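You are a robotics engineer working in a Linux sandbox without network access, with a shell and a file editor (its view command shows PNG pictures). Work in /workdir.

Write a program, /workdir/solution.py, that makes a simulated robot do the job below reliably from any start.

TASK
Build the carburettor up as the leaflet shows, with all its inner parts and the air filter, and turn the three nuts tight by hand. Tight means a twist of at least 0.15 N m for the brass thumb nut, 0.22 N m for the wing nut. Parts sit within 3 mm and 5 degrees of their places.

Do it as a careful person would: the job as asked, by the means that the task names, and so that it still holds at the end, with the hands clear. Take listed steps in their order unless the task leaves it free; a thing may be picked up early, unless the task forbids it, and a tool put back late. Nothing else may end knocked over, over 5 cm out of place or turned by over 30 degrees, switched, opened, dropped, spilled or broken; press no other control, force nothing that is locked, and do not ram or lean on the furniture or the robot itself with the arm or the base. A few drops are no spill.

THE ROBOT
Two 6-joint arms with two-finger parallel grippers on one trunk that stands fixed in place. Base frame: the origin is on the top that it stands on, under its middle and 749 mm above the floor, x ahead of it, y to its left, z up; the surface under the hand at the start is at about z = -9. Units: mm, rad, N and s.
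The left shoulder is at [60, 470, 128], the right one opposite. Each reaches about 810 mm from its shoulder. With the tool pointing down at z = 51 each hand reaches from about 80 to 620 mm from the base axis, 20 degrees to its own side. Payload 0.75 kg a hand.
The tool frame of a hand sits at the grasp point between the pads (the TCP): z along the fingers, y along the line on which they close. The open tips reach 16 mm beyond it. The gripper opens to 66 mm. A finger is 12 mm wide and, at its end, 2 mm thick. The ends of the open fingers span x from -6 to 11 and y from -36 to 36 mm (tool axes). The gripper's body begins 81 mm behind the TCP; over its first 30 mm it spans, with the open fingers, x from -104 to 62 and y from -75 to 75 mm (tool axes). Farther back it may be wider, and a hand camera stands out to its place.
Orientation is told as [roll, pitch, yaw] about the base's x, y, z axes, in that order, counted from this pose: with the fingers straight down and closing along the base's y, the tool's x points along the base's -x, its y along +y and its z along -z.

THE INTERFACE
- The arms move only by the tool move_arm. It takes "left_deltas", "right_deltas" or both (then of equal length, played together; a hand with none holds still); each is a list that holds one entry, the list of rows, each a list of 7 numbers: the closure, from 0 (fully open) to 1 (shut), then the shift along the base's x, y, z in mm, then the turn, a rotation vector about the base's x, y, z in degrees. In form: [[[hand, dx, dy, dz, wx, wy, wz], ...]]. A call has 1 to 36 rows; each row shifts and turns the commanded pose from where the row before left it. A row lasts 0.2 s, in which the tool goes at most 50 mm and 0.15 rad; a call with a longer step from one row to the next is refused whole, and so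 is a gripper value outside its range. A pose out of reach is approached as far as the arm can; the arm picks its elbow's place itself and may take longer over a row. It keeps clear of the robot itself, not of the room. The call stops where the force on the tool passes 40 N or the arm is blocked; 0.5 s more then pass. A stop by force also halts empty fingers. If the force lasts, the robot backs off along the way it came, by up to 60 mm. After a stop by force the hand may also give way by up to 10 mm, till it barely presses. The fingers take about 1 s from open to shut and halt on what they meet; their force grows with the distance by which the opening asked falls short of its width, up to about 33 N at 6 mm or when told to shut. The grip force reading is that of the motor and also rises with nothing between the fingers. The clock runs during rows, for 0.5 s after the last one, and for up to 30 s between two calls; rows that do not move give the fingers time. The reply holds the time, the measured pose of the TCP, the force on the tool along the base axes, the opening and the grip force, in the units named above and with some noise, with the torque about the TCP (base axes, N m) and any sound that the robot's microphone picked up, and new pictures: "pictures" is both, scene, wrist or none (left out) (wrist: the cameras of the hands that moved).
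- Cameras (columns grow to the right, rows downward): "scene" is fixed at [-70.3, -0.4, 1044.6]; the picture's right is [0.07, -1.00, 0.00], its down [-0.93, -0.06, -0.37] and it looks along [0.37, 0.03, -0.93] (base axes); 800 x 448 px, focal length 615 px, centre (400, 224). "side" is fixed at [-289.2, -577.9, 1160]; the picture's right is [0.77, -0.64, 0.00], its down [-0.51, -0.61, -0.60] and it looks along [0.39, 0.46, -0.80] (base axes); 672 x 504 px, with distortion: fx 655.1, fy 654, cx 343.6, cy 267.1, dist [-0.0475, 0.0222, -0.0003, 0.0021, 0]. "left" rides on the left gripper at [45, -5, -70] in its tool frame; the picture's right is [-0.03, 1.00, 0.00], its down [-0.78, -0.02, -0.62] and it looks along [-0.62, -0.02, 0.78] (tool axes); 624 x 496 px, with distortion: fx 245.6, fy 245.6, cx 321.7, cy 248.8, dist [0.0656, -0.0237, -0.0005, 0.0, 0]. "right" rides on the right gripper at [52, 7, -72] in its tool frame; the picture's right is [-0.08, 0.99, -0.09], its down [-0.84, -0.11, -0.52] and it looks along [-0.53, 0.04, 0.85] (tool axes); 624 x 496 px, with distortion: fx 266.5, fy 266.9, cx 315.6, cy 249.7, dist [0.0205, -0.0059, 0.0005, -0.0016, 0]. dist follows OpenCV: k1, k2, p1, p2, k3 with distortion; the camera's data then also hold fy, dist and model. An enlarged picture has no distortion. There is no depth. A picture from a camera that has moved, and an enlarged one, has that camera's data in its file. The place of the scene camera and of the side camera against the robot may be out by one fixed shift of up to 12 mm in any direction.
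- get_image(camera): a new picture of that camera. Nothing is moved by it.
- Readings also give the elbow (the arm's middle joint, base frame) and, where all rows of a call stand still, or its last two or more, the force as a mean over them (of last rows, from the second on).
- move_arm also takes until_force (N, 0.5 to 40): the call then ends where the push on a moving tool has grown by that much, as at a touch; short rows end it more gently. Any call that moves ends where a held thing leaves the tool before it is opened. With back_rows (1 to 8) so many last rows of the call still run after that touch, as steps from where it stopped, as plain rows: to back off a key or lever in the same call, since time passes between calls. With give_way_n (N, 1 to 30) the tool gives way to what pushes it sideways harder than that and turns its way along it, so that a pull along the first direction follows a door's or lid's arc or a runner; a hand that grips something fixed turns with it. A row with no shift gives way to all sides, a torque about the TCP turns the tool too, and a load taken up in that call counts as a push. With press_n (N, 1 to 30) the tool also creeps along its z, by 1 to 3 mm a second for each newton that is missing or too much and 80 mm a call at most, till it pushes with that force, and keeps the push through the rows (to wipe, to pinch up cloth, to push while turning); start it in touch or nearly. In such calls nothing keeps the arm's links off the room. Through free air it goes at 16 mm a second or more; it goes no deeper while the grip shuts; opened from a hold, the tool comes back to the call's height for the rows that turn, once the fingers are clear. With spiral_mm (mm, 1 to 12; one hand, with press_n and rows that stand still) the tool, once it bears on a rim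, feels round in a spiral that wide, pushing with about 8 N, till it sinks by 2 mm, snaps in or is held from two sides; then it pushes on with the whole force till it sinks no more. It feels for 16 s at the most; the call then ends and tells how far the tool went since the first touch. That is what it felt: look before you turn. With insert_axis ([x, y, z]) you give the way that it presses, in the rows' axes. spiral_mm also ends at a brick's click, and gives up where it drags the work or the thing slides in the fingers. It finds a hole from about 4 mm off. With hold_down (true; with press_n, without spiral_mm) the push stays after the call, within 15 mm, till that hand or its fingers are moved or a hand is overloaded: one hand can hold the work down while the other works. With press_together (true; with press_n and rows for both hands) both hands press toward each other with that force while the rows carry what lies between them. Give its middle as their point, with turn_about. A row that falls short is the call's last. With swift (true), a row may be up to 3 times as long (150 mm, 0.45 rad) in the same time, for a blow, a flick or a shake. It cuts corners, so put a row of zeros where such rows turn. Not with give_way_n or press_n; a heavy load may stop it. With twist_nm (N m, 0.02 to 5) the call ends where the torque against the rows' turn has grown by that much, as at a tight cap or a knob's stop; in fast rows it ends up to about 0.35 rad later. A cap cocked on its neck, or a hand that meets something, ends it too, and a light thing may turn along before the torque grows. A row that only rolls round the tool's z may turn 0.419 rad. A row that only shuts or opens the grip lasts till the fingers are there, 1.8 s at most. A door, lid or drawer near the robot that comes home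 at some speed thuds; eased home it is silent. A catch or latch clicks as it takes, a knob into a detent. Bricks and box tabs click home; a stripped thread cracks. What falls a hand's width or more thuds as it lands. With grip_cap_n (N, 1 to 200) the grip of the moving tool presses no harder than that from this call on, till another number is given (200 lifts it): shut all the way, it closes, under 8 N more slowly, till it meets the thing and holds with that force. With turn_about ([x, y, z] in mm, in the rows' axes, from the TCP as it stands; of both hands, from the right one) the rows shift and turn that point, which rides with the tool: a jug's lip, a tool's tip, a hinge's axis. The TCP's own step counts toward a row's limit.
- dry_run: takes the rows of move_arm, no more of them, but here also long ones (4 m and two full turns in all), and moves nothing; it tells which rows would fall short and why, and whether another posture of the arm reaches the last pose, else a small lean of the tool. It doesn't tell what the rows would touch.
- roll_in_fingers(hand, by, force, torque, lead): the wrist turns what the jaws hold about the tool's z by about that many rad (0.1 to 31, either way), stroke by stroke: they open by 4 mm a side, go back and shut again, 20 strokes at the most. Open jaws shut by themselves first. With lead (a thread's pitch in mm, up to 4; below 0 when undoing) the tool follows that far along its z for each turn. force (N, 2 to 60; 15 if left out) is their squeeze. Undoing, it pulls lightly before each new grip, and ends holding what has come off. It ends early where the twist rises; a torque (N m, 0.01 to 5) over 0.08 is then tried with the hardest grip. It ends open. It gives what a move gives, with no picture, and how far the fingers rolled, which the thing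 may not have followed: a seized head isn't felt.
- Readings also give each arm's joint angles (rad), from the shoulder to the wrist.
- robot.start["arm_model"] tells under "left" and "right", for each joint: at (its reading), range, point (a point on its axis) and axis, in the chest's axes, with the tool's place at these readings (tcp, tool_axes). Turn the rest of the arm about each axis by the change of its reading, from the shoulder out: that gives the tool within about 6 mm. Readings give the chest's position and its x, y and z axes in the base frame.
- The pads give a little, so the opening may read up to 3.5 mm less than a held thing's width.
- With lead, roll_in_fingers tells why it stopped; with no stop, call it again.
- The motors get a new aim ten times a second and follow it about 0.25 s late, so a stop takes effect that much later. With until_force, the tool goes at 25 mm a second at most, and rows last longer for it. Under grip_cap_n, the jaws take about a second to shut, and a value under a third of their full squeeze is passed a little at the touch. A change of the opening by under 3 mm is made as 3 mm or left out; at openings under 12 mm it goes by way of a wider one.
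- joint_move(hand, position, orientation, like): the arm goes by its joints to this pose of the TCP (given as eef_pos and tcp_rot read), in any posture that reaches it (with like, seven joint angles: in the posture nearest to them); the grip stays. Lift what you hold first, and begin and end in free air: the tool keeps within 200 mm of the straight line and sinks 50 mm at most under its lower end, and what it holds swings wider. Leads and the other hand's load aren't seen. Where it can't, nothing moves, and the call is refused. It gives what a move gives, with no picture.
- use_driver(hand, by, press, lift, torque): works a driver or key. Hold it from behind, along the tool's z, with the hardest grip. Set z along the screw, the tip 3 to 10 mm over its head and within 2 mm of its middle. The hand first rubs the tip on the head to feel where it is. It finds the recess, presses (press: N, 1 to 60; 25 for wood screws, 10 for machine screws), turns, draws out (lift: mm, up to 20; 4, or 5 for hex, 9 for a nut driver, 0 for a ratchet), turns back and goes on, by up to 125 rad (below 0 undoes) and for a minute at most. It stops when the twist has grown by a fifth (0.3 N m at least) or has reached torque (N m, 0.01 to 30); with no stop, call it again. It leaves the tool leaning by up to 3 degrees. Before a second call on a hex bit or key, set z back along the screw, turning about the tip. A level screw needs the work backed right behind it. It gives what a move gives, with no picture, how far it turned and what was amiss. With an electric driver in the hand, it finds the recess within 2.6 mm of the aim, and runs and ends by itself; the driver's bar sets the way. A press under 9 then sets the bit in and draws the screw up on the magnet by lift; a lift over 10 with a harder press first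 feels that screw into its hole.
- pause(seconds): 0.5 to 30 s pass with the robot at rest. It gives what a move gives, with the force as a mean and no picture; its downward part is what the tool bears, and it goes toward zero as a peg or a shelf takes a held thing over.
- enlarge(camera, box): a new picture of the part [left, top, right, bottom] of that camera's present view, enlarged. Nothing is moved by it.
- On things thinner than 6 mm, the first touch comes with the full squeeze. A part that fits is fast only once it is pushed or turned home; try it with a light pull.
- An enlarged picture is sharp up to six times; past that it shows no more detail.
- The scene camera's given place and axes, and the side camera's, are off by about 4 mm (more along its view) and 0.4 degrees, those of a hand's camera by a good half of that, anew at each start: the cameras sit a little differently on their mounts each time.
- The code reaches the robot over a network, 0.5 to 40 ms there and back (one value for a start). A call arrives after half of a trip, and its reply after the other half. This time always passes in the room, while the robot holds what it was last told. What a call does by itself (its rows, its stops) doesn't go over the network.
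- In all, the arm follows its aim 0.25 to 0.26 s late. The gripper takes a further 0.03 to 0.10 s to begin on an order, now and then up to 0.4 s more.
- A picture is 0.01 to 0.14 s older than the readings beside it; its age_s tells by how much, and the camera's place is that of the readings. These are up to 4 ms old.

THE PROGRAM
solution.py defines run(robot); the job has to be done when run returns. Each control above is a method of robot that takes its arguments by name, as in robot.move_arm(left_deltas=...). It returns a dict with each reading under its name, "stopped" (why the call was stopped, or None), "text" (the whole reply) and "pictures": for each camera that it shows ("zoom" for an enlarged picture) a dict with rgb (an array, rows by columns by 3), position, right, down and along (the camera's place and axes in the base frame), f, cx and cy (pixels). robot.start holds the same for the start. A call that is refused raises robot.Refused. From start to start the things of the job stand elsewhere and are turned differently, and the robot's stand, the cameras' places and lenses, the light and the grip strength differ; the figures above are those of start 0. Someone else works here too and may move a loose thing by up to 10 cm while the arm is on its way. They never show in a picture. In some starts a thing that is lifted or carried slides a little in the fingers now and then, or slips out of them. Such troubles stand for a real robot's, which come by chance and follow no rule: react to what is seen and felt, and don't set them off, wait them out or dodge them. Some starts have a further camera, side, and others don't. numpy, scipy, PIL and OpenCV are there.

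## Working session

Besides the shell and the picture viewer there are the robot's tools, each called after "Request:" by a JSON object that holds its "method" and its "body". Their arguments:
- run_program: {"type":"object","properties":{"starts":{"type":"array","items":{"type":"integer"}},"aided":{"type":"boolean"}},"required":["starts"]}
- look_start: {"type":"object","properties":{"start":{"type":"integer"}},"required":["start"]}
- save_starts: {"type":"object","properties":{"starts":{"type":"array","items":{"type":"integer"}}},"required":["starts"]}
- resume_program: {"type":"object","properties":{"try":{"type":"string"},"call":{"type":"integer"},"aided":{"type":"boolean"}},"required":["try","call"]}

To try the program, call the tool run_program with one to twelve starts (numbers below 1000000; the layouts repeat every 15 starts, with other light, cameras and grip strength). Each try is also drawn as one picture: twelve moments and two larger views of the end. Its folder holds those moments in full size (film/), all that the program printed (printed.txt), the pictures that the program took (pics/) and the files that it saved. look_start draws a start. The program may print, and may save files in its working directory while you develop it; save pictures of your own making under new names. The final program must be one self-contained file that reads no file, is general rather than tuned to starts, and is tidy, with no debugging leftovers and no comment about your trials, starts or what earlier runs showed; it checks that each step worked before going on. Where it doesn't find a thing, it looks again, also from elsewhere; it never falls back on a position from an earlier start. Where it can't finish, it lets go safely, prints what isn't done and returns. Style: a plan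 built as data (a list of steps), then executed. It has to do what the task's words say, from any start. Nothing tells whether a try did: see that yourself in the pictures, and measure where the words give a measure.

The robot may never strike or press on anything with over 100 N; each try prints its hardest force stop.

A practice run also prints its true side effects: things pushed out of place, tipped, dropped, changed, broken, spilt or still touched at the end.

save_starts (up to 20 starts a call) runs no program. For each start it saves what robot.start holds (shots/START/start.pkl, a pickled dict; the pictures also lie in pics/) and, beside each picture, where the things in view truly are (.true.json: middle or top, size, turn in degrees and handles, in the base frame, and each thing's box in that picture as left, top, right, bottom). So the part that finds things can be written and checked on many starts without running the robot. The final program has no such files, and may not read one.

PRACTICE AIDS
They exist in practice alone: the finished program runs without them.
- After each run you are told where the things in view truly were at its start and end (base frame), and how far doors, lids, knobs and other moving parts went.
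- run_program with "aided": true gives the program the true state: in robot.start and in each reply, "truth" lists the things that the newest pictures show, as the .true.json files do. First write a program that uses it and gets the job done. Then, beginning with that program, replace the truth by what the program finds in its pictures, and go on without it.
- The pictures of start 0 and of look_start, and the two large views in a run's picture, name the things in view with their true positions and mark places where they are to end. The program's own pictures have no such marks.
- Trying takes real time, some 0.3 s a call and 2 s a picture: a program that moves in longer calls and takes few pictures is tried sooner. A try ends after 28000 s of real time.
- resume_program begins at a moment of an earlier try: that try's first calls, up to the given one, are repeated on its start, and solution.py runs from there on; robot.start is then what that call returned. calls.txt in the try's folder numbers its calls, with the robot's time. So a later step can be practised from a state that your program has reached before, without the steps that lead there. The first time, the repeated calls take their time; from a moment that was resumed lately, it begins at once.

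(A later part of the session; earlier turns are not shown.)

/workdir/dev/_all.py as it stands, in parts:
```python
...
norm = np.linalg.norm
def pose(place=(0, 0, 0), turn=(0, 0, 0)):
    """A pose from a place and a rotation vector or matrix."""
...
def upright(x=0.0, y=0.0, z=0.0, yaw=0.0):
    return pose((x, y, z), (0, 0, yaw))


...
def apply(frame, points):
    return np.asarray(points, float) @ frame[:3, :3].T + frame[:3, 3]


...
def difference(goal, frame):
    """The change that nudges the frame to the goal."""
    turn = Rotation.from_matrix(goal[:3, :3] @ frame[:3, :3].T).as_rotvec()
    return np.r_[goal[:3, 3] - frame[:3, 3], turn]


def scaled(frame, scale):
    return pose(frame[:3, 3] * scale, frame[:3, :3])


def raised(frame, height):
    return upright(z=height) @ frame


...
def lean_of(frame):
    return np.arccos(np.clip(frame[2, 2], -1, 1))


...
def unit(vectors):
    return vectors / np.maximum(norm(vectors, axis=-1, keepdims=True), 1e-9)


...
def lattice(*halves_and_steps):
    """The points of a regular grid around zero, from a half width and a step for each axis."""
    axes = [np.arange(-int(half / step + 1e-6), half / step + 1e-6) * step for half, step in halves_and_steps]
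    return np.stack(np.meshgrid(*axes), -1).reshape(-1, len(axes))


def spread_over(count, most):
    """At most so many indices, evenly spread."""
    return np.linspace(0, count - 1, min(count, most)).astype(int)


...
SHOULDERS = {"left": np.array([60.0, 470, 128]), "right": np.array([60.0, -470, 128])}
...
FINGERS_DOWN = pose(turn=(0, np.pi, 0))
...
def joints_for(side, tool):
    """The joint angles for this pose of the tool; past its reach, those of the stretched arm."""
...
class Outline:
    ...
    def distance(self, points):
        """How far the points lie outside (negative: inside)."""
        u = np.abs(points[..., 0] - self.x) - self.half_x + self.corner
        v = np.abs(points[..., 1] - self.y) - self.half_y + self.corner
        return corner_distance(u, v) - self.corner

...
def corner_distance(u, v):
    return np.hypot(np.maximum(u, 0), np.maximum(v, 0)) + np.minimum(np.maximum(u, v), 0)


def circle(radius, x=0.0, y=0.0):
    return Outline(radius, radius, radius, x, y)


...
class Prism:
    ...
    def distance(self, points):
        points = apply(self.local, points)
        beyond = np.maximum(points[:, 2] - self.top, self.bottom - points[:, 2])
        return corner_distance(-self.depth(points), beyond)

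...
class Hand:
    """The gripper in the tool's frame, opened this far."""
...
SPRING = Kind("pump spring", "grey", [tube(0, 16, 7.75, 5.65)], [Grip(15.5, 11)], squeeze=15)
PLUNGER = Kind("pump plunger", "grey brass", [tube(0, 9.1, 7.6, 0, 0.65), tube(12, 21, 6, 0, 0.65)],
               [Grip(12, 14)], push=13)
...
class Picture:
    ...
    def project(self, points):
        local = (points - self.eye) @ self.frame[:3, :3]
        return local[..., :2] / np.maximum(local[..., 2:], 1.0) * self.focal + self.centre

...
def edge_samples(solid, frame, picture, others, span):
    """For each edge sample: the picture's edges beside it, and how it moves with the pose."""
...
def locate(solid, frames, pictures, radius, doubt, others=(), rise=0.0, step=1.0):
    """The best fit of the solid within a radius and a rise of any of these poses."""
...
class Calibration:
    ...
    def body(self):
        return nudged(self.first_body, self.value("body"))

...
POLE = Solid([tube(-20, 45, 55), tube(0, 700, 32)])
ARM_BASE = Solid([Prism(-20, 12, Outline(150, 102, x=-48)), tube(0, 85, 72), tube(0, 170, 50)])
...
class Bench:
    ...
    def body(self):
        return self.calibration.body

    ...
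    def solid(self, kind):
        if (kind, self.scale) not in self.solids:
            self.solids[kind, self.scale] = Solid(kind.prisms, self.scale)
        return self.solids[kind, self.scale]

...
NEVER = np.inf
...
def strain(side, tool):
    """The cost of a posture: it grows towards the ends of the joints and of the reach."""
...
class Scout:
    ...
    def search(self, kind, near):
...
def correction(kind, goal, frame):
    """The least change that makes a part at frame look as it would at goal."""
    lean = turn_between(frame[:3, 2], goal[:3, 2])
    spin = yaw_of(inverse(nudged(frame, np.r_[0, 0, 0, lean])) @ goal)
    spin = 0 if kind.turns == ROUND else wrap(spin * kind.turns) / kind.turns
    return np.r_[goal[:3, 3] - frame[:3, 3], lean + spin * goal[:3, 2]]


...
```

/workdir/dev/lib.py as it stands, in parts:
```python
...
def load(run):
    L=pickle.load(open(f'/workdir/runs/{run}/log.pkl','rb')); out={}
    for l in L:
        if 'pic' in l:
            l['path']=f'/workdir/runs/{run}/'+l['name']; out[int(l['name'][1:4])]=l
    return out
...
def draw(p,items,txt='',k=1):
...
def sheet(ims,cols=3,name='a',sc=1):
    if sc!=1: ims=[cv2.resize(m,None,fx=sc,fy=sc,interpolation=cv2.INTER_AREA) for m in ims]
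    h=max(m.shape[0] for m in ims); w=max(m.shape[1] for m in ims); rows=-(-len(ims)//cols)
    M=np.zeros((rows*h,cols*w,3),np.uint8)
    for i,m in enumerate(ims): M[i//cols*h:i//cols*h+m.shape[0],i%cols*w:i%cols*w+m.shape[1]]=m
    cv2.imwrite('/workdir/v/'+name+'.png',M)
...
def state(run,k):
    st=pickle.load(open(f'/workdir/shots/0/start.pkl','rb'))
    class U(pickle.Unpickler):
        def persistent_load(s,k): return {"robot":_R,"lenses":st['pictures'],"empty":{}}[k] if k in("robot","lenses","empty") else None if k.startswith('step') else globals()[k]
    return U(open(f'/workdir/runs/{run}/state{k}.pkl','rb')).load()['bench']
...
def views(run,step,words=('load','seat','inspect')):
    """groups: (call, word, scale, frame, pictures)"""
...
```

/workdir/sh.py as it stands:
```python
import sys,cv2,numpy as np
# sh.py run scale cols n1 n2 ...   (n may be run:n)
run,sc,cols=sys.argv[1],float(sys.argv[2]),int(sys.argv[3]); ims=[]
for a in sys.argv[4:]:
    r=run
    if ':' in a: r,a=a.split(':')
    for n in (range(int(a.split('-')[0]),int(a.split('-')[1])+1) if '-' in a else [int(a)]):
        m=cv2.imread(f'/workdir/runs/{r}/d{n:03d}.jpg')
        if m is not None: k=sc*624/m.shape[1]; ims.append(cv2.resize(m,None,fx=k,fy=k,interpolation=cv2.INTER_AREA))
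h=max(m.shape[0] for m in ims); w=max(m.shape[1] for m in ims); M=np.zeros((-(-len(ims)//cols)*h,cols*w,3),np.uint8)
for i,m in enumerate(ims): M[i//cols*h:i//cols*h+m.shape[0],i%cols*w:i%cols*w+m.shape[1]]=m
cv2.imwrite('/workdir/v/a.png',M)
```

```bash
cd /workdir && cat > dev/t40.py <<'EOF'
from lib import *
import collections
D=[]
for r in (0,1): D+=pickle.load(open(f'/workdir/runs/024_start{r}/dry.pkl','rb'))
C=collections.Counter(); B=[]; OK=[]
for s,T,t in D:
    m=re.search(r'\(row (\d+): ([^;]*); short by ([\d.]+)',t)
    if not m: OK+=[(s,x) for x in T[5:]]; continue
    k=int(m[1])-1; C[m[2]]+=1
    OK+=[(s,x) for x in T[5:k]]
    if 'body' in m[2] and k>5:
        d=unit(T[k-1][:3,3]-T[k][:3,3]); B.append((s,pose(d*float(m[3]))@T[k]))
    elif k>5 and strain(s,T[k])<NEVER: print('other',m[2],joints_for(s,T[k]))
print(C,len(B),len(OK))
pickle.dump((B,OK),open('/workdir/dev/dry.pkl','wb'))
P=np.r_[Hand(66).finger_skin,Hand.CAMERA,Hand.BODY]; nf=len(Hand(66).finger_skin)
rows=[]
for s,T in B:
    if strain(s,T)==NEVER: continue
    p=apply(T,P); d=np.minimum(ARM_BASE.distance(upright(*SHOULDERS[s][:2]),p),POLE.distance(pose(),p)); k=d.argmin()
    rows.append((d[k],norm(T[:2,3]-SHOULDERS[s][:2]),T[2,3],*P[k],*(p[k]-SHOULDERS[s]*(1,1,0)),joints_for(s,T)[5]))
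rows=np.array(sorted(rows)); print(len(rows)); print(np.percentile(rows[:,0],[0,5,25,50,75,95,100]))
np.set_printoptions(precision=0); print(rows[spread_over(len(rows),25)]); print(rows[-12:])
EOF
python dev/t40.py
```

```text
other the arm can't take that pose from this posture [-1.54 -1.28  0.87  0.32  1.92 -1.78]
other the arm can't take that pose from this posture [ 0.09 -1.39  1.21  0.6   1.89 -1.9 ]
other joint 6 at its end (1 is at the shoulder) [ 1.23 -1.22  0.87 -0.28  1.79 -2.88]
Counter({"the arm would meet the robot's body": 351, 'joint 6 at its end (1 is at the shoulder)': 4, "the arm can't take that pose from this posture": 4, 'joint 5 at its end (1 is at the shoulder)': 4, 'joint 1, 5 at its end (1 is at the shoulder)': 1, 'joint 1 at its end (1 is at the shoulder)': 1}) 351 9184
346
[-36.47 -27.35  -9.     0.92  15.78  28.94  40.07]
[[ -36.  158.   80. -104.  -75.  -81.    9.   10.  120.    3.]
 [ -28.  134.  130.   62.  -75.  -81.    8.   17.  142.    2.]
 [ -25.  411.  130. -104.    0.  -81.  -56. -464.  180.    1.]
 [ -22.  154.   20. -104.  -75. -121.   11.   25.  141.    3.]
 [ -16.  151.   40.   84.   17.  -56.   49.  -26.   66.    1.]
 [ -12.  105.  130.  -18.  -83.  -52.  -23.  -31.  157.    1.]
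 [  -9.  148.   20.   84.  -34.  -56.   57.  -21.   76.    0.]
 [  -7.  168.   40. -104.  -75. -121.    2.  -43.  161.    2.]
 [  -4.  157.    8.   84.  -34.  -56.   34.   58.   64.    0.]
 [  -2.   93.  130.   19.   41.  -20.  -12.   46.  150.   -1.]
 [  -1.  172.   80.   62.  -75. -121.   15.  -47.  167.    1.]
 [   0.   84.  130.   24.   35.  -40.   36.   33.  170.   -1.]
 [   1.  152.   40.   84.   34.  -56.  -46.  -56.   79.   -1.]
 [   3.  141.   40.   84.   34. -100.   27.  -46.  140.   -0.]
 [   5.  144.   20.   -2.   34.   16.   25. -104.   16.   -2.]
 [   8.  148.   40.   84.   34. -100.   20.  -54.  140.   -0.]
 [  11.  159.   40.   84.   34.  -56.   69.   -5.   96.   -0.]
 [  13.  178.   20.   -4.  -37.    4.   93.  114.   16.    1.]
 [  16.  144.   20.    8.   33.   16.  109.   15.   26.   -1.]
 [  18.  166.   40.    8.   34.   16.   72.  116.   24.   -1.]
 [  21.  180.   20.   28.  -83.  -52.   89.   26.   72.    1.]
 [  23.  207.   20. -104.   75.  -81.  -22.  124.   19.   -1.]
 [  27.  152.   80.    5.  -83.  -52.   75.  -17.  141.    1.]
 [  30.  185.    8.    5.  -83.  -52.  102.   -0.   60.    2.]
 [  40.  140.   80.   -9.  -34.  -16.  -22.  168.   74.   -1.]]
[[  31.  180.    8.  -18.   83.  -52.  -24. -100.   70.   -2.]
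 [  32.  210.   20.  -49.   75. -161.   26.  -78.  149.   -2.]
 [  32.  141.   40.    8.  -33.   16.    6.  113.   42.    2.]
 [  32.  187.    8.    5.   83.  -52.  103.  -17.   60.   -2.]
 [  32.  156.   40.    8.  -33.   16.  134. -103.   11.   -1.]
 [  33.  155.   40.   -2.  -34.   16.   -7. -118.   41.    1.]
 [  35.  209.   20.  -18.  -83.  -52.  -52. -107.   47.    1.]
 [  36.  143.   80.   -2.   34.   16.  108.    6.   86.   -2.]
 [  37.  194.    8.  -18.  -83.  -52.   99.  -45.   60.    2.]
 [  39.  146.   80.   -2.  -34.   16.   51.  -99.   76.    2.]
 [  40.  151.   80.   19.   41.  -20.  174.  -99.   80.    3.]
 [  40.  140.   80.   -9.  -34.  -16.  -22.  168.   74.   -1.]]
```

```bash
cd /workdir && cat > dev/t41.py <<'EOF'
from lib import *
B,OK=pickle.load(open('/workdir/dev/dry.pkl','rb'))
rows=[]
for s,T in B:
    if lean_of(T@FINGERS_DOWN)<.01 and T[2,3]<=80:
        q=joints_for(s,T); rows.append((q[5],T[2,3],norm(T[:2,3]-SHOULDERS[s][:2]),q[0],s=='left'))
rows=np.array(sorted(rows))
for z in (8,20,40,80): print(z,' '.join(f'{a:.1f}:{r:.0f}{"rl"[int(l)]}' for a,zz,r,h,l in rows if zz==z))
for z in (130,200,280): print(z,' '.join(f'{joints_for(s,T)[5]:.1f}:{norm(T[:2,3]-SHOULDERS[s][:2]):.0f}' for s,T in B if T[2,3]==z and lean_of(T@FINGERS_DOWN)<.01))
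import json
R=[]
for k in range(15):
    for f in glob.glob(f'/workdir/shots/{k}/pics/*.true.json'):
        J=json.load(open(f)); J=J if isinstance(J,list) else J.get('things',J)
        for t in J:
            m=t.get('middle')
            if m: R.append((round(min(norm(np.array(m[:2])-p[:2]) for p in SHOULDERS.values())),k,t['name']))
print(sorted(set(R))[:20])
EOF
python dev/t41.py
```

```text
8 -2.7:163r -2.6:158r -2.6:164r -2.4:168r -2.4:167r -2.2:175l -2.2:174r -2.0:416l -1.6:187l -1.4:195l -1.4:185r -1.0:184r -1.0:179l 0.0:164r 0.3:157r 0.4:161l 0.5:161r 0.8:169r 0.8:173r 0.9:166l 1.0:188r 1.1:185l 1.3:360l 1.5:186l 1.5:191l 1.5:185l 1.6:185l 1.8:194l 2.2:181r 2.3:173r 2.3:179r 2.3:167l 2.4:167l 2.7:164l
20 -2.6:159r -2.4:170l -2.3:172r -1.8:180l -1.5:166r -1.5:179r -1.2:180l -0.9:370l -0.9:171l -0.7:175l -0.6:164l -0.6:150r -0.5:165l -0.5:426r -0.4:156r -0.2:140l -0.1:144r 0.0:135l 0.2:148r 0.2:145r 0.4:160l 0.5:151l 0.8:178l 1.0:182r 1.1:170l 1.2:178r 1.3:180r 1.3:171l 1.6:177l 1.6:364r 1.7:175r 2.3:171r 2.5:165l 2.6:166r 2.6:154r 2.8:389r
40 -2.7:155r -2.7:143l -2.6:153r -2.5:166l -2.0:178l -2.0:179r -1.9:170l -1.8:174l -1.7:166l -1.7:174l -1.4:176r -1.4:163r -1.3:174l -0.8:173r -0.8:166r -0.6:161r -0.5:161r -0.5:159r -0.3:148l -0.3:146l -0.3:145r -0.3:141l -0.2:141l -0.2:141r -0.2:134l -0.1:139r 0.2:144r 0.2:143l 0.6:165r 0.9:174l 1.0:174l 1.1:180l 1.2:181l 1.3:171r 1.3:178l 1.4:179r 1.4:174l 2.2:177r 2.3:174l 2.4:168l 2.4:166l 2.4:170r 2.4:164l 2.7:152r 2.7:155r
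80 -2.5:144l -2.4:142r -2.4:149l -2.4:146l -2.3:145l -2.3:149r -2.3:148r -2.2:155r -2.1:396l -2.1:152l -2.0:158l -1.6:153r -1.4:150l -1.2:159l -1.0:157l -0.7:141r -0.6:148r -0.6:137r -0.3:139l -0.2:132l 0.1:118r 0.5:141l 0.7:139r 1.2:399l 1.9:159r 1.9:149r 1.9:158r 2.4:403r 2.5:138r 2.8:134l
130 -2.7:72 -0.1:65 -1.5:402 -0.5:84 0.5:81 -0.1:68 -2.6:76 -1.1:399 1.8:92 -0.6:81 -0.8:86 -1.4:416 2.1:91 0.1:66 -1.8:91 -1.8:94 1.6:94 1.2:94 -1.6:443 0.2:72 0.9:88 1.6:94 1.2:89 -0.8:391 -1.4:93 0.7:84 -1.1:92 1.8:453 -0.8:85 -1.2:94 -0.9:88 -0.4:77 -1.1:93 0.4:77 -0.9:88 0.6:80 -1.4:94 -0.4:75 -1.2:95 -2.0:90 -0.5:82
200 -0.3:448
280 2.6:476
[]
```

```bash
cd /workdir && cat > dev/t41.py <<'EOF'
from lib import *
from scipy.optimize import least_squares
B,OK=pickle.load(open('/workdir/dev/dry.pkl','rb'))
rel=lambda L: np.array([pose(-SHOULDERS[s]*(1,1,0))@T for s,T in L if norm(T[:2,3]-SHOULDERS[s][:2])<245])
TB=rel(B); TO=rel(OK)
def dist(p,T):
    K=np.array([(p[0],p[1],p[2]),(p[0],-p[1],p[2]),(p[3],0,p[4])])
    P=np.einsum('nij,kj->nki',T[:,:3,:3],K)+T[:,None,:3,3]
    return corner_distance(np.hypot(P[...,0],P[...,1])-p[7],P[...,2]-p[5]).min(1)-p[6]
r=least_squares(lambda p:dist(p,TB),[0,83,-60,45,-70,130,30,70],loss='soft_l1',f_scale=3); print(r.x); d=dist(r.x,TB)
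print(np.percentile(d,[0,5,25,50,75,90,95,100]))
for k in np.argsort(-d)[:12]: print(round(d[k]),TB[k][:3,3],lean_of(TB[k]@FINGERS_DOWN).round(1))
EOF
python dev/t41.py; ./lg 022_start1 3 | grep -B3 -m3 "would meet" | cut -c1-200; ./lg 022_start1 1 | grep "plan fuel"; grep -c "would meet" runs/02[123]*/log.txt; grep -h "out of reach" runs/02[123]*/log.txt | sed 's/[0-9.]\+/#/g' | cut -c1-170 | sort | uniq -c | sort -rn | head
```

```text
[  -0.54   34.42  -45.88 -107.81 -156.7    31.81  163.89  -11.63]
[-16.52 -10.51  -3.47  -0.14   3.83   8.68  14.93  50.82]
51 [ 32.52 -82.85 200.  ] 0.6
49 [ 72.27 -48.43 200.  ] 0.6
29 [-40.72 133.95  80.  ] 0.6
28 [224.52 -39.69  40.  ] 0.6
24 [177.65 104.3    8.  ] 0.6
23 [140.98  23.95  80.  ] 0.6
21 [133.49 -70.59  80.  ] 0.6
21 [-17.76 123.73  80.  ] 0.6
21 [  40.52 -190.74   20.  ] 0.6
18 [  18.34 -129.71   80.  ] 0.6
17 [  52.7  -136.16   80.  ] 0.6
17 [116.24 179.68  40.  ] 0.6
424|  plan fuel strainer 1.46 left [-1.03 -0.25 1.02 0.04 1.14 -0.01] tilt 19.52
runs/021_start0/log.txt:0
runs/021_start22/log.txt:0
runs/021_start3/log.txt:0
runs/022_start0/log.txt:0
runs/022_start1/log.txt:0
runs/022_start22/log.txt:0
runs/022_start3/log.txt:0
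runs/023_start107/log.txt:0
runs/023_start109/log.txt:0
runs/023_start110/log.txt:0
runs/023_start111/log.txt:19
     19 #|#|    TEXT None ["left hand out of reach, approached as far as the arm can: row # (row #: the arm would meet the robot's body; short by # mm and # rad)"]
      2 #|#|    TEXT None ['left hand out of reach, approached as far as the arm can: row # (row #: joint # at its end (# is at the shoulder); short by # mm and # rad)']
```

```bash
cd /workdir && cat >> dev/t41.py <<'EOF'
print('sphere')
def dist(p,T):
    K=np.array([(0,p[0],p[1]),(0,-p[0],p[1])])
    P=np.einsum('nij,kj->nki',T[:,:3,:3],K)+T[:,None,:3,3]
    return norm(P-(p[4],0,p[2]),axis=2).min(1)-p[3]
TB2=TB[TB[:,2,3]<150]
r=least_squares(lambda p:dist(p,TB2),[34,-46,32,152,0],loss='soft_l1',f_scale=5); print(r.x); d=dist(r.x,TB2); print(np.percentile(d,[0,5,25,50,75,90,95,100]))
P=np.r_[Hand(66).finger_skin,Hand.CAMERA,Hand.BODY]; M=np.r_[np.zeros(len(Hand(66).finger_skin)),8*np.ones(len(Hand.CAMERA)+len(Hand.BODY))]
L=[(round((POLE.distance(pose(),apply(T,P))-M).min()),round(norm(T[:2,3])),T[2,3],lean_of(T@FINGERS_DOWN).round(1),P[(POLE.distance(pose(),apply(T,P))-M).argmin()].round()) for s,T in B if norm(T[:2,3]-SHOULDERS[s][:2])>245]
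for l in sorted(L,key=lambda l:-l[0])[:14]: print(*l)
print(len(L))
EOF
python dev/t41.py | sed -n '/sphere/,$p'; cat shots/14/pics/000_scene.true.json | head -c 600
```

```text
sphere
[ 34.48 -46.05  40.53 149.64   1.61]
[-15.81 -10.5   -3.78  -0.11   3.69   9.38  15.84  68.97]
73 465 8.0 0.6 [-104.   75. -121.]
32 330 20.0 0.6 [ -49.   75. -161.]
5 99 8.0 0.6 [-18. -83. -52.]
2 102 8.0 0.3 [  5.  83. -52.]
1 93 40.0 0.6 [-2. 34. 16.]
-4 114 8.0 0.0 [ -21.   75. -161.]
-5 110 20.0 0.0 [   7.   75. -161.]
-5 77 40.0 0.6 [ 84. -17. -56.]
-7 110 20.0 0.0 [-21. -75. -81.]
-18 164 8.0 0.6 [ -21.   75. -161.]
-18 170 8.0 0.6 [-104.  -75. -161.]
-20 140 8.0 0.6 [  62.  -75. -121.]
-25 85 280.0 0.6 [   7.   50. -161.]
-26 166 20.0 0.3 [-104.  -50. -161.]
53
{"time_s": 0.0, "things": [{"name": "brass emulsion tube", "centre": [271.0, 396.0, 16.0], "size": [12.0, 12.0, 36.0], "yaw": -129.0, "tilt": 0, "foot_top_z": [-2.0, 34.0], "box": [484, 176, 490, 185]}, {"name": "brass emulsion tube", "centre": [249.0, 369.0, 16.0], "size": [12.0, 12.0, 36.0], "yaw": -129.0, "tilt": 0, "foot_top_z": [-2.0, 34.0], "box": [472, 182, 477, 191]}, {"name": "pump spring", "centre": [226.0, 340.0, 6.0], "size": [15.0, 15.0, 15.0], "yaw": -129.0, "tilt": 0, "foot_top_z": [-2.0, 14.0], "box": [457, 191, 464, 198]}, {"name": "pump plunger", "centre": [203.0, 311.0, 9.0]
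```

```bash
cd /workdir && ./lg 023_start109 1 | grep -n "stock\|MISHAP\|lost\|STEP\|seat" | cut -c1-150 | tail -50; ./lg 023_start110 1 | grep -n "stock\|MISHAP\|lost\|search" | cut -c1-150 | head -20
```

```text
21:54|  pic 17 stock
22:54|  pic 18 stock
23:54|STEP 0 choke tube t=72 cpu=39
35:97|  pic 43 seat 0.68 [ 0.27 0.03 0.09 0.27 -0.2 0. ]
36:97|STEP 1 choke tube t=159 cpu=43
46:129|  pic 61 seat 0.66 [-0.13 0.15 0.18 0.24 -0.12 0. ]
47:129|STEP 2 booster venturi t=200 cpu=46
53:140|MISHAP the left arm was stopped: stopped in row 7 (left hand): the held thing left the tool; the commanded pose is now the measured one
54:141|  lost at [413.93 416.21 20.17] 0.00
65:180|  pic 83 seat 0.68 [-0.3 0.43 0.1 -0.01 -0.24 -0.28]
66:180|STEP 3 booster venturi t=269 cpu=50
75:209|  pic 101 seat 0.63 [-0.03 0.1 0.05 -0. -0.25 -1.59]
76:209|STEP 4 emulsion tube t=305 cpu=53
87:244|  pic 123 seat 0.83 [ 0.22 0.24 -0. -0.31 0.06 0. ]
88:244|STEP 5 emulsion tube t=353 cpu=57
99:278|  pic 145 seat 0.79 [ 0.15 -0.21 0.03 0.16 0.08 0. ]
100:278|STEP 6 pump spring t=399 cpu=62
110:316|  pic 167 seat 0.34 [-0.52 -0.14 11.16 -0.53 -1.19 0. ]
111:316|STEP 7 pump plunger t=463 cpu=70
123:351|  pic 189 seat 0.76 [ 0.08 -0.11 0.9 4.09 2.84 0. ]
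124:351|STEP 8 fuel strainer t=512 cpu=75
136:393|  pic 215 seat 0.83 [ 0.04 0.01 0.02 0.37 -0.26 0. ]
137:393|STEP 9 float t=573 cpu=82
149:437|  pic 241 seat 0.76 [-0.4 -0.59 0.1 -0.1 -0.79 0.52]
150:437|STEP 10 gasket t=636 cpu=89
160:473|  pic 263 seat 0.83 [ 0.42 0.6 -0.06 0. -0.28 -0.36]
161:473|STEP 11 top cover t=694 cpu=96
172:513|  pic 285 seat 0.73 [ 0.11 -0.98 0.05 -0.64 -0.31 -0.3 ]
173:513|STEP 12 thumb nut t=761 cpu=105
188:562|  pic 319 seat 0.68 [ 0.51 0.2 6.73 0.02 -1.31 0. ]
190:573|  pic 323 seat 0.65 [ 0.51 0.34 5.74 0.37 -1.26 0. ]
192:583|  pic 327 seat 0.61 [ 0.49 0.39 5.02 0.45 -0.91 0. ]
194:594|  pic 331 seat 0.62 [-0.33 0.07 4.37 -0.67 1.69 0. ]
196:605|  pic 335 seat 0.63 [-0.34 0.1 3.54 -0.4 1.48 0. ]
198:615|  pic 339 seat 0.62 [-0.18 -0.09 2.66 -1. 1.19 0. ]
200:625|  pic 343 seat 0.67 [-0.01 -0.23 1.66 -1.13 0.34 0. ]
202:635|  pic 347 seat 0.60 [ 0.14 -0.22 0.82 -1.33 0.02 0. ]
210:649|  pic 351 seat 0.53 [-0.25 0.25 1.01 0.94 -0.92 0. ]
211:649|STEP 13 thumb nut t=987 cpu=132
218:662|MISHAP the right arm was stopped: stopped in row 6 (right hand): the held thing left the tool; the commanded pose is now the measured one
219:663|  lost at [ 461.96 -179.38 23.34] 0.00
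268:782|MISHAP the thumb nut is nowhere to be seen
314:890|MISHAP the thumb nut is nowhere to be seen
21:54|  pic 17 stock
22:54|  pic 18 stock
61:167|MISHAP the booster venturi is not where it was
62:169|  pic 86 search [(0.57)]
132:411|MISHAP the pump plunger has not gone home
179:564|MISHAP the right arm was stopped: stopped in row 11 (right hand): the held thing left the tool; the commanded pose is now the measured one
180:565|  lost at [277.31 45.84 129.28] 0.00
181:572|  pic 310 search []
182:574|  pic 311 search []
183:595|  pic 312 search []
184:595|  pic 313 search []
185:597|  pic 314 search []
186:599|  pic 315 search []
187:601|  pic 316 search []
188:603|  pic 317 search []
189:605|  pic 318 search []
190:607|  pic 319 search []
191:609|  pic 320 search []
192:611|  pic 321 search []
193:613|  pic 322 search []
```

```bash
cd /workdir && python sh.py 023_start109 1 2 17 167 168 023_start110:310
```

```text
(no output)
```

View /workdir/v/a.png

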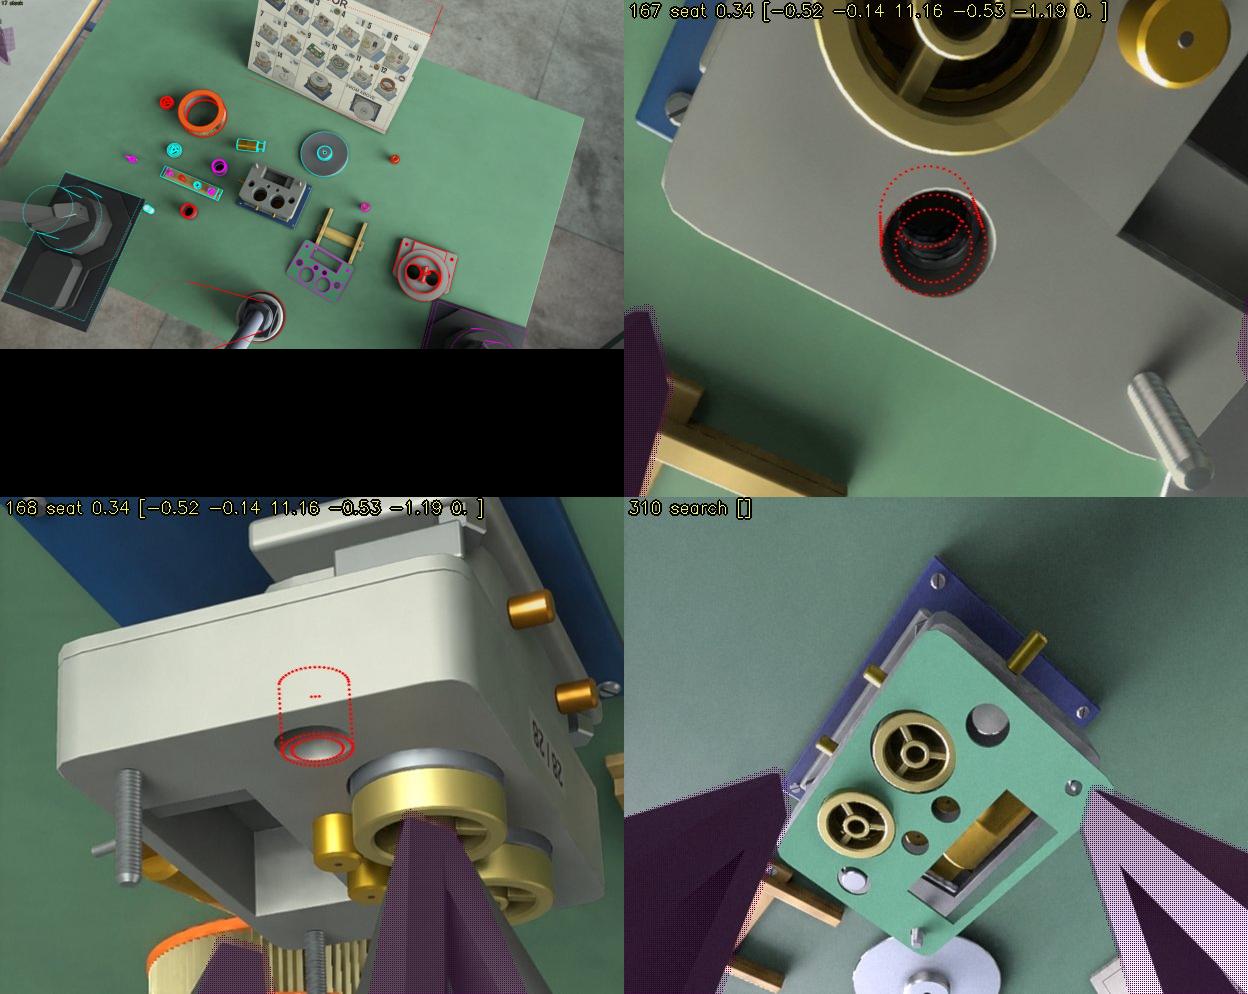

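```bash
cd /workdir && cat > dev/t42.py <<'EOF'
from lib import *
ims=[]
for run in ('023_start107','023_start109','023_start110','023_start111'):
    b=state(run,6); seat=b.body@scaled(upright(53,-9,-26),b.scale); sol=b.solid(SPRING)
    g=views(run,6,('seat',))[-1]; e=views(run,8,('load',))[0]; e2=views(run,5,('seat',))[-1]
    for p,s in ((g[4][0],seat),):
        f=locate(sol,[s],[p],1,[.5,.5,1,.03,.03,.1],[b.assembly])
        *smp,px,seen=edge_samples(sol,f.frame,p,[b.assembly],5)
        print(run,f.support,len(px),len(seen),difference(f.frame,s)[:3])
        p.rgb=np.uint8(255*(p.rgb/255)**.5)
        m=draw(p,[]); 
        for u in px: cv2.circle(m,tuple(u.round().astype(int).tolist()),1,(0,0,255),-1)
        c=p.project(raised(s,20)[:3,3]).astype(int); ims.append(cv2.resize(m[c[1]-80:c[1]+80,c[0]-80:c[0]+80],None,fx=2,fy=2))
sheet(ims,4)
EOF
python dev/t42.py
```

```text
023_start107 0.6414761440190917 66 150 [ 0.05 -0.58  0.96]
023_start109 0.6712886653315202 61 150 [ 0.74 -0.13  0.55]
023_start110 0.5192701349219958 64 149 [ 0.55 -0.45  1.27]
023_start111 0.6819120006977263 56 149 [ 0.33  0.08 -0.29]
```

View /workdir/v/a.png

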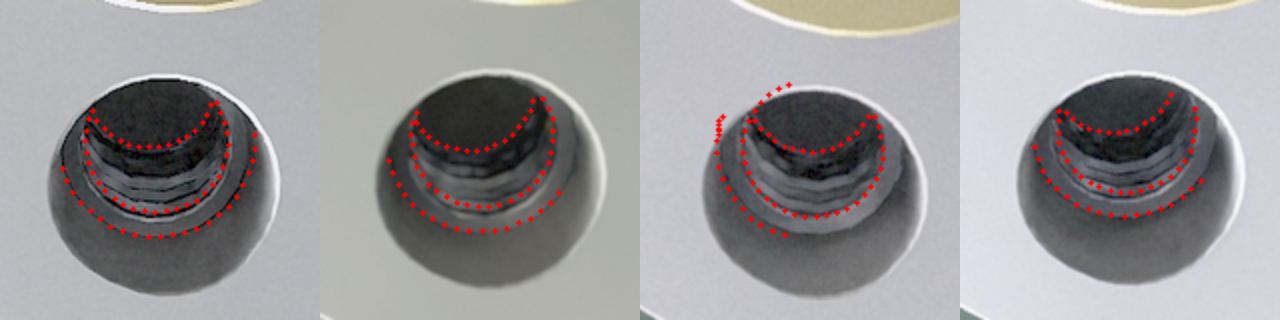

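```bash
cd /workdir && cat > dev/t42.py <<'EOF'
from lib import *
for run in ('023_start107','023_start109','023_start110','023_start111'):
    b=state(run,6); sol=b.solid(SPRING); out=[]
    for k,x in ((2,53),(3,-53),(4,53),(5,-53),(6,53)):
        s=b.body@scaled(upright(x,-9,-26),b.scale); P=views(run,k,('seat',))[-1][4]
        f=locate(sol,[s],P,1,[1,1,5,.03,.03,.1],[b.assembly]); out.append(f'{f.support:.2f}/{difference(f.frame,s)[2]:.1f}')
    print(run,out)
b=state('023_start109',1)
g=views('023_start109',0,('inspect','load'))
sheet([draw(p,[]) for p in (g[1][4][0],g[2][4][1])],2)
EOF
python dev/t42.py
```

```text
023_start107 ['0.12/1.2', '0.44/9.3', '0.27/4.7', '0.22/3.0', '0.56/2.5']
023_start109 ['0.15/0.2', '0.25/3.6', '0.19/0.2', '0.11/3.1', '0.50/2.6']
023_start110 ['0.18/-1.2', '0.38/10.5', '0.23/3.4', '0.08/0.1', '0.46/2.0']
023_start111 ['0.13/2.6', '0.29/7.7', '0.21/7.4', '0.15/-0.2', '0.42/-1.2']
```

View /workdir/v/a.png

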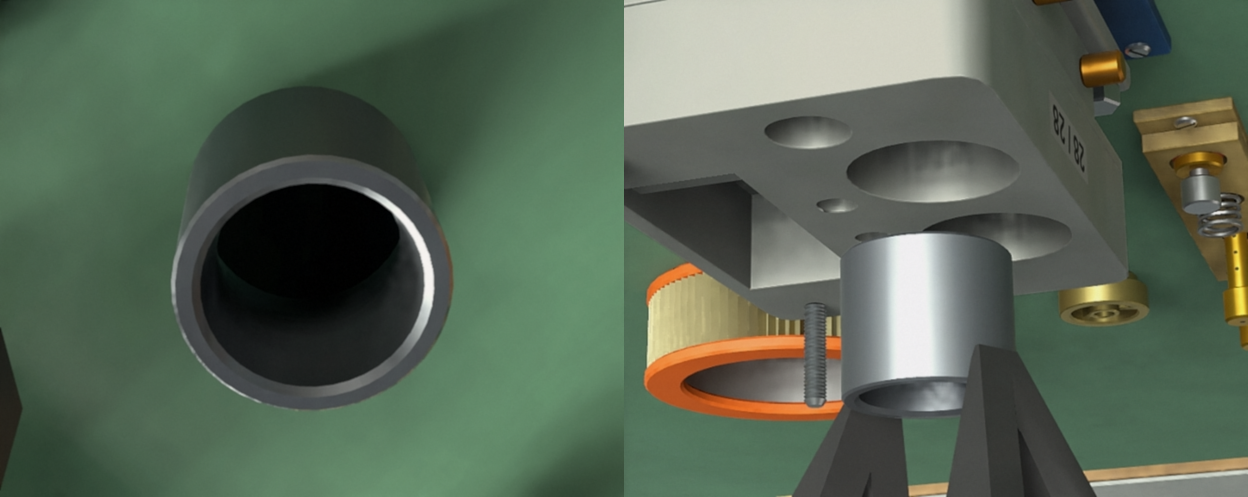

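```bash
cd /workdir && for r in 023_start107 023_start110 023_start111; do W=150 ./lg $r 1 7 7 | grep -v "inspect\|line up\|shut"; done; W=330 ./lg 023_start110 3 7 7 | grep -A8 "height " | grep "TEXT\|pic.*load\|reply" | head -12
```

```text
381|STEP 7 pump plunger t=574 cpu=78
381|  plan pump plunger 0.63 left [-0.99 -0.09 0.82 -0.02 0.81 -0. ] tilt 1.45
399|  down to 1.62 left [ 0.24 -0.06 -4.67 0.03 0.26 -0.03]
401|  height 7.52 enough 3.00 0.76
402|    TEXT stopped in row 12 (left hand): it sank and bears again, or is held from two sides; the commanded pose is now the measured one ['the left 
402|  pressed 13 {'spiral_mm': 1.5} [210.53 46.93 79.96]
405|  height after press -2.08 0.65
411|  pic 224 seat 0.73 [ 0.14 -0.37 0.83 -6.92 -1.66 0. ]
411|MISHAP the pump plunger has not gone home
411|  plan pump plunger 1.43 left [-1.22 0.29 0.1 -0.02 1.05 0.02] tilt 7.16
451|  down to 1.62 left [-0.76 0.14 -4.64 0.04 0.26 0.09]
453|  height 7.45 enough 3.00 0.76
454|    TEXT stopped in row 12 (left hand): it sank and bears again, or is held from two sides; the commanded pose is now the measured one ['the left 
454|  pressed 13 {'spiral_mm': 1.5} [210.64 48.97 81.12]
457|  height after press -0.74 0.65
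463|  pic 254 seat 0.59 [-0.06 0.09 3.09 -6.77 -2.62 0. ]
467|  pressed 18 {} [211.73 45.93 89.74]
472|  pic 258 seat 0.78 [-0.07 0.35 0.02 -0.33 -0.12 0. ]
353|STEP 7 pump plunger t=531 cpu=78
353|  plan pump plunger 0.78 left [-0.96 0.1 0.57 -0.02 0.86 -0.02] tilt 2.49
389|  down to 1.35 left [-0.11 0.59 -5.1 0.22 0.13 0.07]
391|  height 7.46 enough 3.00 0.72
392|    TEXT stopped in row 12 (left hand): it sank and bears again, or is held from two sides; the commanded pose is now the measured one ['the left 
392|  pressed 13 {'spiral_mm': 1.5} [265.26 -10.59 85.2 ]
395|  height after press -1.25 0.51
401|  pic 224 seat 0.76 [ 0.16 -0.02 2.4 7.63 1.07 0. ]
406|  pressed 18 {} [265.23 -10.24 94.98]
411|  pic 228 seat 0.71 [-0.23 0.25 1.08 5.84 3.09 0. ]
411|MISHAP the pump plunger has not gone home
411|  plan pump plunger 1.46 right [ 1.12 0.53 -0.29 0.1 1.27 -0.86] tilt 6.64
442|  down to 1.35 left [-0.55 -0.62 -5.75 -0.28 0.15 0.09]
444|  height 7.52 enough 3.00 0.77
445|    TEXT stopped in row 12 (right hand): it sank and bears again, or is held from two sides; the commanded pose is now the measured one ['the righ
445|  pressed 13 {'spiral_mm': 1.5} [264.19 0.33 83.09]
448|  height after press 1.29 0.77
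454|  pic 254 seat 0.80 [0.17 0.33 1.11 5.35 1.01 0. ]
460|  pressed 18 {} [264.46 -2.21 93.11]
465|  pic 258 seat 0.77 [ 0.35 -0.01 0.26 0.4 0.88 0. ]
331|STEP 7 pump plunger t=490 cpu=72
331|  plan pump plunger 0.70 left [-0.96 0.07 0.63 -0.01 0.81 -0.1 ] tilt 3.30
365|  down to 1.35 left [ 0.54 -0.02 -5.89 0.08 0.27 -0.03]
367|  height 7.10 enough 3.00 0.79
368|    TEXT stopped in row 12 (left hand): it sank and bears again, or is held from two sides; the commanded pose is now the measured one ['the left 
368|  pressed 13 {'spiral_mm': 1.5} [272.77 3.77 77.46]
371|  height after press -0.03 0.80
377|  pic 213 seat 0.76 [ 0.28 -0.24 0.07 0.19 -0.44 0. ]
392|    reply l F [0.9, -2.4, 3.2] T [-0.03, 0.09, 0.0] gap 9.70 33.20
392|    TEXT stopped in row 12 (left hand): it sank and bears again, or is held from two sides; the commanded pose is now the measured one ['the left tool went since the first touch: [0.2, -2.8, -6.2]', 'stopped in row 12 (left hand): it sank and bears again, or is held from two sides; the commanded pose is now the measured one'
393|    reply l F [0.8, -3.7, 4.4] T [0.18, 0.09, -0.01] gap 9.70 33.10
395|  pic 220 load 0.51 [-0.08 -1.44 -2.08 0.11 -0.98 0.03]
395|  pic 221 load 0.51 [-0.08 -1.44 -2.08 0.11 -0.98 0.03]
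396|    reply l F [-0.9, 1.6, -3.2] T [-0.12, -0.12, -0.02] gap 9.70 32.60
397|    reply l F [2.7, -6.6, -0.3] T [0.17, 0.13, 0.02] gap 19.80 0.10
398|    reply l F [-1.0, 2.1, -4.5] T [-0.17, -0.11, 0.02] gap 19.80 0.10
399|    reply l F [-0.6, 0.8, -3.6] T [-0.14, -0.02, 0.01] gap 65.90 0.00
445|    reply r F [2.2, 4.0, 4.0] T [-0.08, -0.06, 0.01] gap 9.70 33.00
445|    TEXT stopped in row 12 (right hand): it sank and bears again, or is held from two sides; the commanded pose is now the measured one ['the right tool went since the first touch: [0.3, 0.7, -10.6]', 'stopped in row 12 (right hand): it sank and bears again, or is held from two sides; the commanded pose is now the measured o
446|    reply r F [1.5, 2.0, 6.8] T [-0.28, 0.1, 0.03] gap 9.70 32.90
```

```bash
cd /workdir && cat > dev/t43.py <<'EOF'
from lib import *
ims=[]
for run in ('023_start107','023_start109','023_start110','023_start111'):
    b=state(run,8); seat=b.body@scaled(upright(53,-9,-10),b.scale); print(run)
    for c,w,sc,f,P in views(run,7,('seat','load')):
        o=correction(PLUNGER,f,seat)
        if o[2]<9:
            g=locate(b.solid(PLUNGER),[f@pose(turn=(a,c_,0)) for a,c_ in lattice((.1,.1),(.1,.1))],P,2,[2,2,3,.2,.2,.1],[b.assembly],rise=3)
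            print('  ',c,w,o[:5]*[1,1,1,57,57],'refit',correction(PLUNGER,g.frame,seat)[:5]*[1,1,1,57,57],round(g.support,2))
            if run=='023_start110' and c<412: ims.append(draw(P[1],[(b.solid(PLUNGER),g.frame)])[100:400,160:460])
sheet(ims,4)
EOF
python dev/t43.py
```

```text
023_start107
   401 load [-1.19 -0.16  7.63 -2.45 -0.56] refit [-1.18 -0.4   7.63 -3.2  -0.56] 0.78
   405 load [-0.69 -1.06 -1.93 -6.51 -1.85] refit [ -1.85  -0.49  -2.36 -16.46   1.81] 0.27
   411 seat [-0.94  0.14  0.88 -6.92 -1.66] refit [-0.92  0.01  0.88 -7.34 -1.75] 0.76
   453 load [-0.17 -0.69  7.28 -2.81 -0.25] refit [-0.16 -0.94  7.24 -3.56 -0.2 ] 0.76
   457 load [ 0.   -0.54 -0.91 -5.59 -1.36] refit [ 0.   -0.54 -0.91 -5.59 -1.36] 0.0
   463 seat [-0.03  0.15  3.07 -6.77 -2.62] refit [  0.16  -0.68   3.29 -11.85  -3.38] 0.79
   472 seat [-0.07  0.35  0.02 -0.33 -0.12] refit [ 0.01  0.41 -0.   -0.18 -0.35] 0.71
023_start109
   341 load [ 0.13 -0.31  7.13 -1.31 -0.41] refit [ 0.   -0.55  7.06 -1.99  0.08] 0.79
   345 load [ 0.12 -0.1   0.86  4.21  2.63] refit [ 0.09 -0.02  0.9   4.46  2.71] 0.8
   351 seat [ 0.08 -0.11  0.9   4.09  2.84] refit [0.05 0.01 0.91 4.53 3.02] 0.8
023_start110
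   391 load [ 2.07 -0.33  6.78 -0.54  0.62] refit [ 2.06 -0.51  6.79 -1.12  0.66] 0.77
   395 load [ 2.05 -4.69 -1.93 -0.69 -0.67] refit [ 1.21 -3.64 -1.64  2.66  3.7 ] 0.38
   401 seat [1.9  0.04 1.83 7.63 1.07] refit [1.88 0.24 1.87 8.35 1.13] 0.78
   411 seat [1.47 0.35 0.49 5.84 3.09] refit [1.36 0.49 0.48 6.35 3.46] 0.73
   444 load [0.09 0.76 7.48 0.67 2.29] refit [0.35 0.95 7.57 1.39 1.47] 0.79
   448 load [0.29 0.29 1.32 5.18 1.3 ] refit [0.33 0.29 1.43 5.39 1.16] 0.79
   454 seat [0.22 0.32 1.11 5.35 1.01] refit [0.19 0.46 1.1  5.83 1.12] 0.81
   465 seat [ 0.35 -0.01  0.26  0.4   0.88] refit [0.36 0.01 0.26 0.46 0.96] 0.78
023_start111
   367 load [ 0.11 -0.11  6.9  -0.24 -1.22] refit [ 0.13 -0.12  6.86 -0.17 -1.27] 0.8
   371 load [ 0.18 -0.37 -0.02 -0.02  0.09] refit [ 0.17 -0.36  0.    0.08  0.14] 0.66
   377 seat [ 0.28 -0.24  0.07  0.19 -0.44] refit [ 0.32 -0.3  -0.06  0.24 -0.57] 0.61
```

View /workdir/v/a.png

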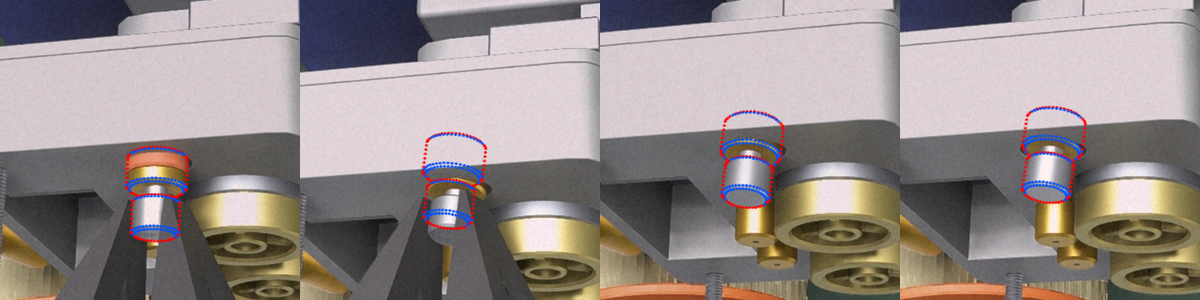

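```bash
cd /workdir && for r in 023_start107 022_start1; do W=130 ./lg $r 2 15 16 | grep -v "follow\|settled\|travel\|inspect" | awk '/STEP 16/{f=1} !f&&/seat/{print} f&&/line up|stud|turned|pulled|stroke|MISHAP/{print} f&&/load|seat/{if(n++%2==0)print}' | head -22; done
```

```text
1064|  pic 555 seat 0.53 [-0.63 0.4 1.37 -0.69 0.13 0. ]
1064|  pic 556 seat 0.53 [-0.63 0.4 1.37 -0.69 0.13 0. ]
1085|  pic 561 load 0.53 [-0.11 1.86 -0.26 0.47 1.78 0.68]
1085|  line up [ 1.28 -2.98 -9.31 -0.65 -1.85 -0. ] support 0.53
1090|  pic 565 load 0.58 [ 0.56 -0.89 0.33 -0.08 -1.06 -0.42]
1090|  line up [ 0.19 0.32 -0.53 0.12 0.97 -0. ] support 0.58
1093|  pic 569 load 0.34 [-0.19 2.13 -0.97 3.09 0.44 -3.09]
1093|  on the stud [ 0.74 0.24 -4.7 ] -3.23
1094|  stroke [ 0.81 -22.28 73.05] 2.69 12.50 0.064
1096|  pic 573 load 0.42 [ 1.94 -0.61 2.82 2.3 -3.36 1.18]
1096|  turned -3.01
1099|  pic 577 load 0.43 [ 0.38 0.13 0.24 1.47 -1.67 0.72]
1099|  pulled [0.2 0.1 4.99] -2.90 0.43
1105|  pic 581 seat 0.61 [-0.91 1.3 4.62 0.33 1.51 79.15]
1109|  stroke [ -1.86 -25.22 71.17] 2.69 13.40 0.049
1115|  pic 585 seat 0.65 [-0.85 1.38 4.16 0.45 -0.83 60.61]
1120|  stroke [ -2.25 -25.72 72.7 ] 2.70 13.40 0.040
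1126|  pic 589 seat 0.64 [-0.93 1.46 3.66 1.36 -1.09 55.44]
1130|  stroke [ -1.93 -25.86 72.98] 2.69 13.30 0.026
1136|  pic 593 seat 0.65 [-0.95 1.38 3.15 1.62 -0.18 60.87]
1142|  stroke [ -1.99 -25.88 71.12] 2.68 13.40 0.058
1148|  pic 597 seat 0.67 [-0.88 1.38 2.75 1.12 -0.5 58.96]
1069|  pic 546 seat 0.62 [ 1.01 -0.41 -0.6 0.7 -0.14 0. ]
1069|  pic 547 seat 0.62 [ 1.01 -0.41 -0.6 0.7 -0.14 0. ]
1087|  pic 553 load 0.56 [-0.98 -0.3 1.87 -2.25 1.39 -0.87]
1087|  line up [ -0.43 -2.24 -15.66 2.37 -0.94 1.15] support 0.56
1093|  pic 557 load 0.54 [-0.16 0.6 1.05 -0.1 1.04 -0.23]
1093|  line up [-0.21 -0.91 -0.98 0.15 -0.89 0.44] support 0.54
1100|  pic 561 load 0.56 [ 0.02 -0.41 -0.11 -2.69 0.75 -0.63]
1100|  line up [ 0.36 0.08 1.12 3. -1. 0.68] support 0.56
1107|  pic 565 load 0.56 [ 0.02 0.16 0.23 -0.34 -0.44 0.13]
1107|  line up [ 0.59 -0.08 0.4 1.72 -0.02 0.15] support 0.56
1110|  pic 569 load 0.57 [-0.24 -0.28 0.16 -3.27 2.35 -1.12]
1114|  pic 573 load 0.51 [-0.62 -1.42 2.12 3.53 0.86 -0.55]
1115|  stroke [ 0.05 -23.46 65.25] 2.70 12.90 0.074
1121|  pic 577 seat 0.55 [-0.94 0.28 3.22 1.95 -1.05 53.61]
1128|  stroke [ 0.57 -23.89 69.11] 2.71 12.90 0.056
1134|  pic 581 seat 0.60 [-1.05 0.37 2.82 2.47 -1.57 56.87]
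1139|  stroke [ 0.73 -23.29 69.5 ] 2.72 12.90 0.037
1145|  pic 585 seat 0.61 [-1.01 0.32 2.31 2.15 -1.53 57.91]
1151|  stroke [ 0.64 -23.62 69.03] 2.72 12.90 0.052
1157|  pic 589 seat 0.60 [-1.04 0.31 1.92 2.35 -1.59 58.68]
1163|  stroke [ 0.13 -24.49 67.69] 2.72 12.90 0.064
1169|  pic 593 seat 0.63 [-1. 0.31 1.36 2.36 -1.51 58.78]
```

```bash
cd /workdir && python sh.py 023_start107 1 2 565 566 577 578
```

```text
(no output)
```

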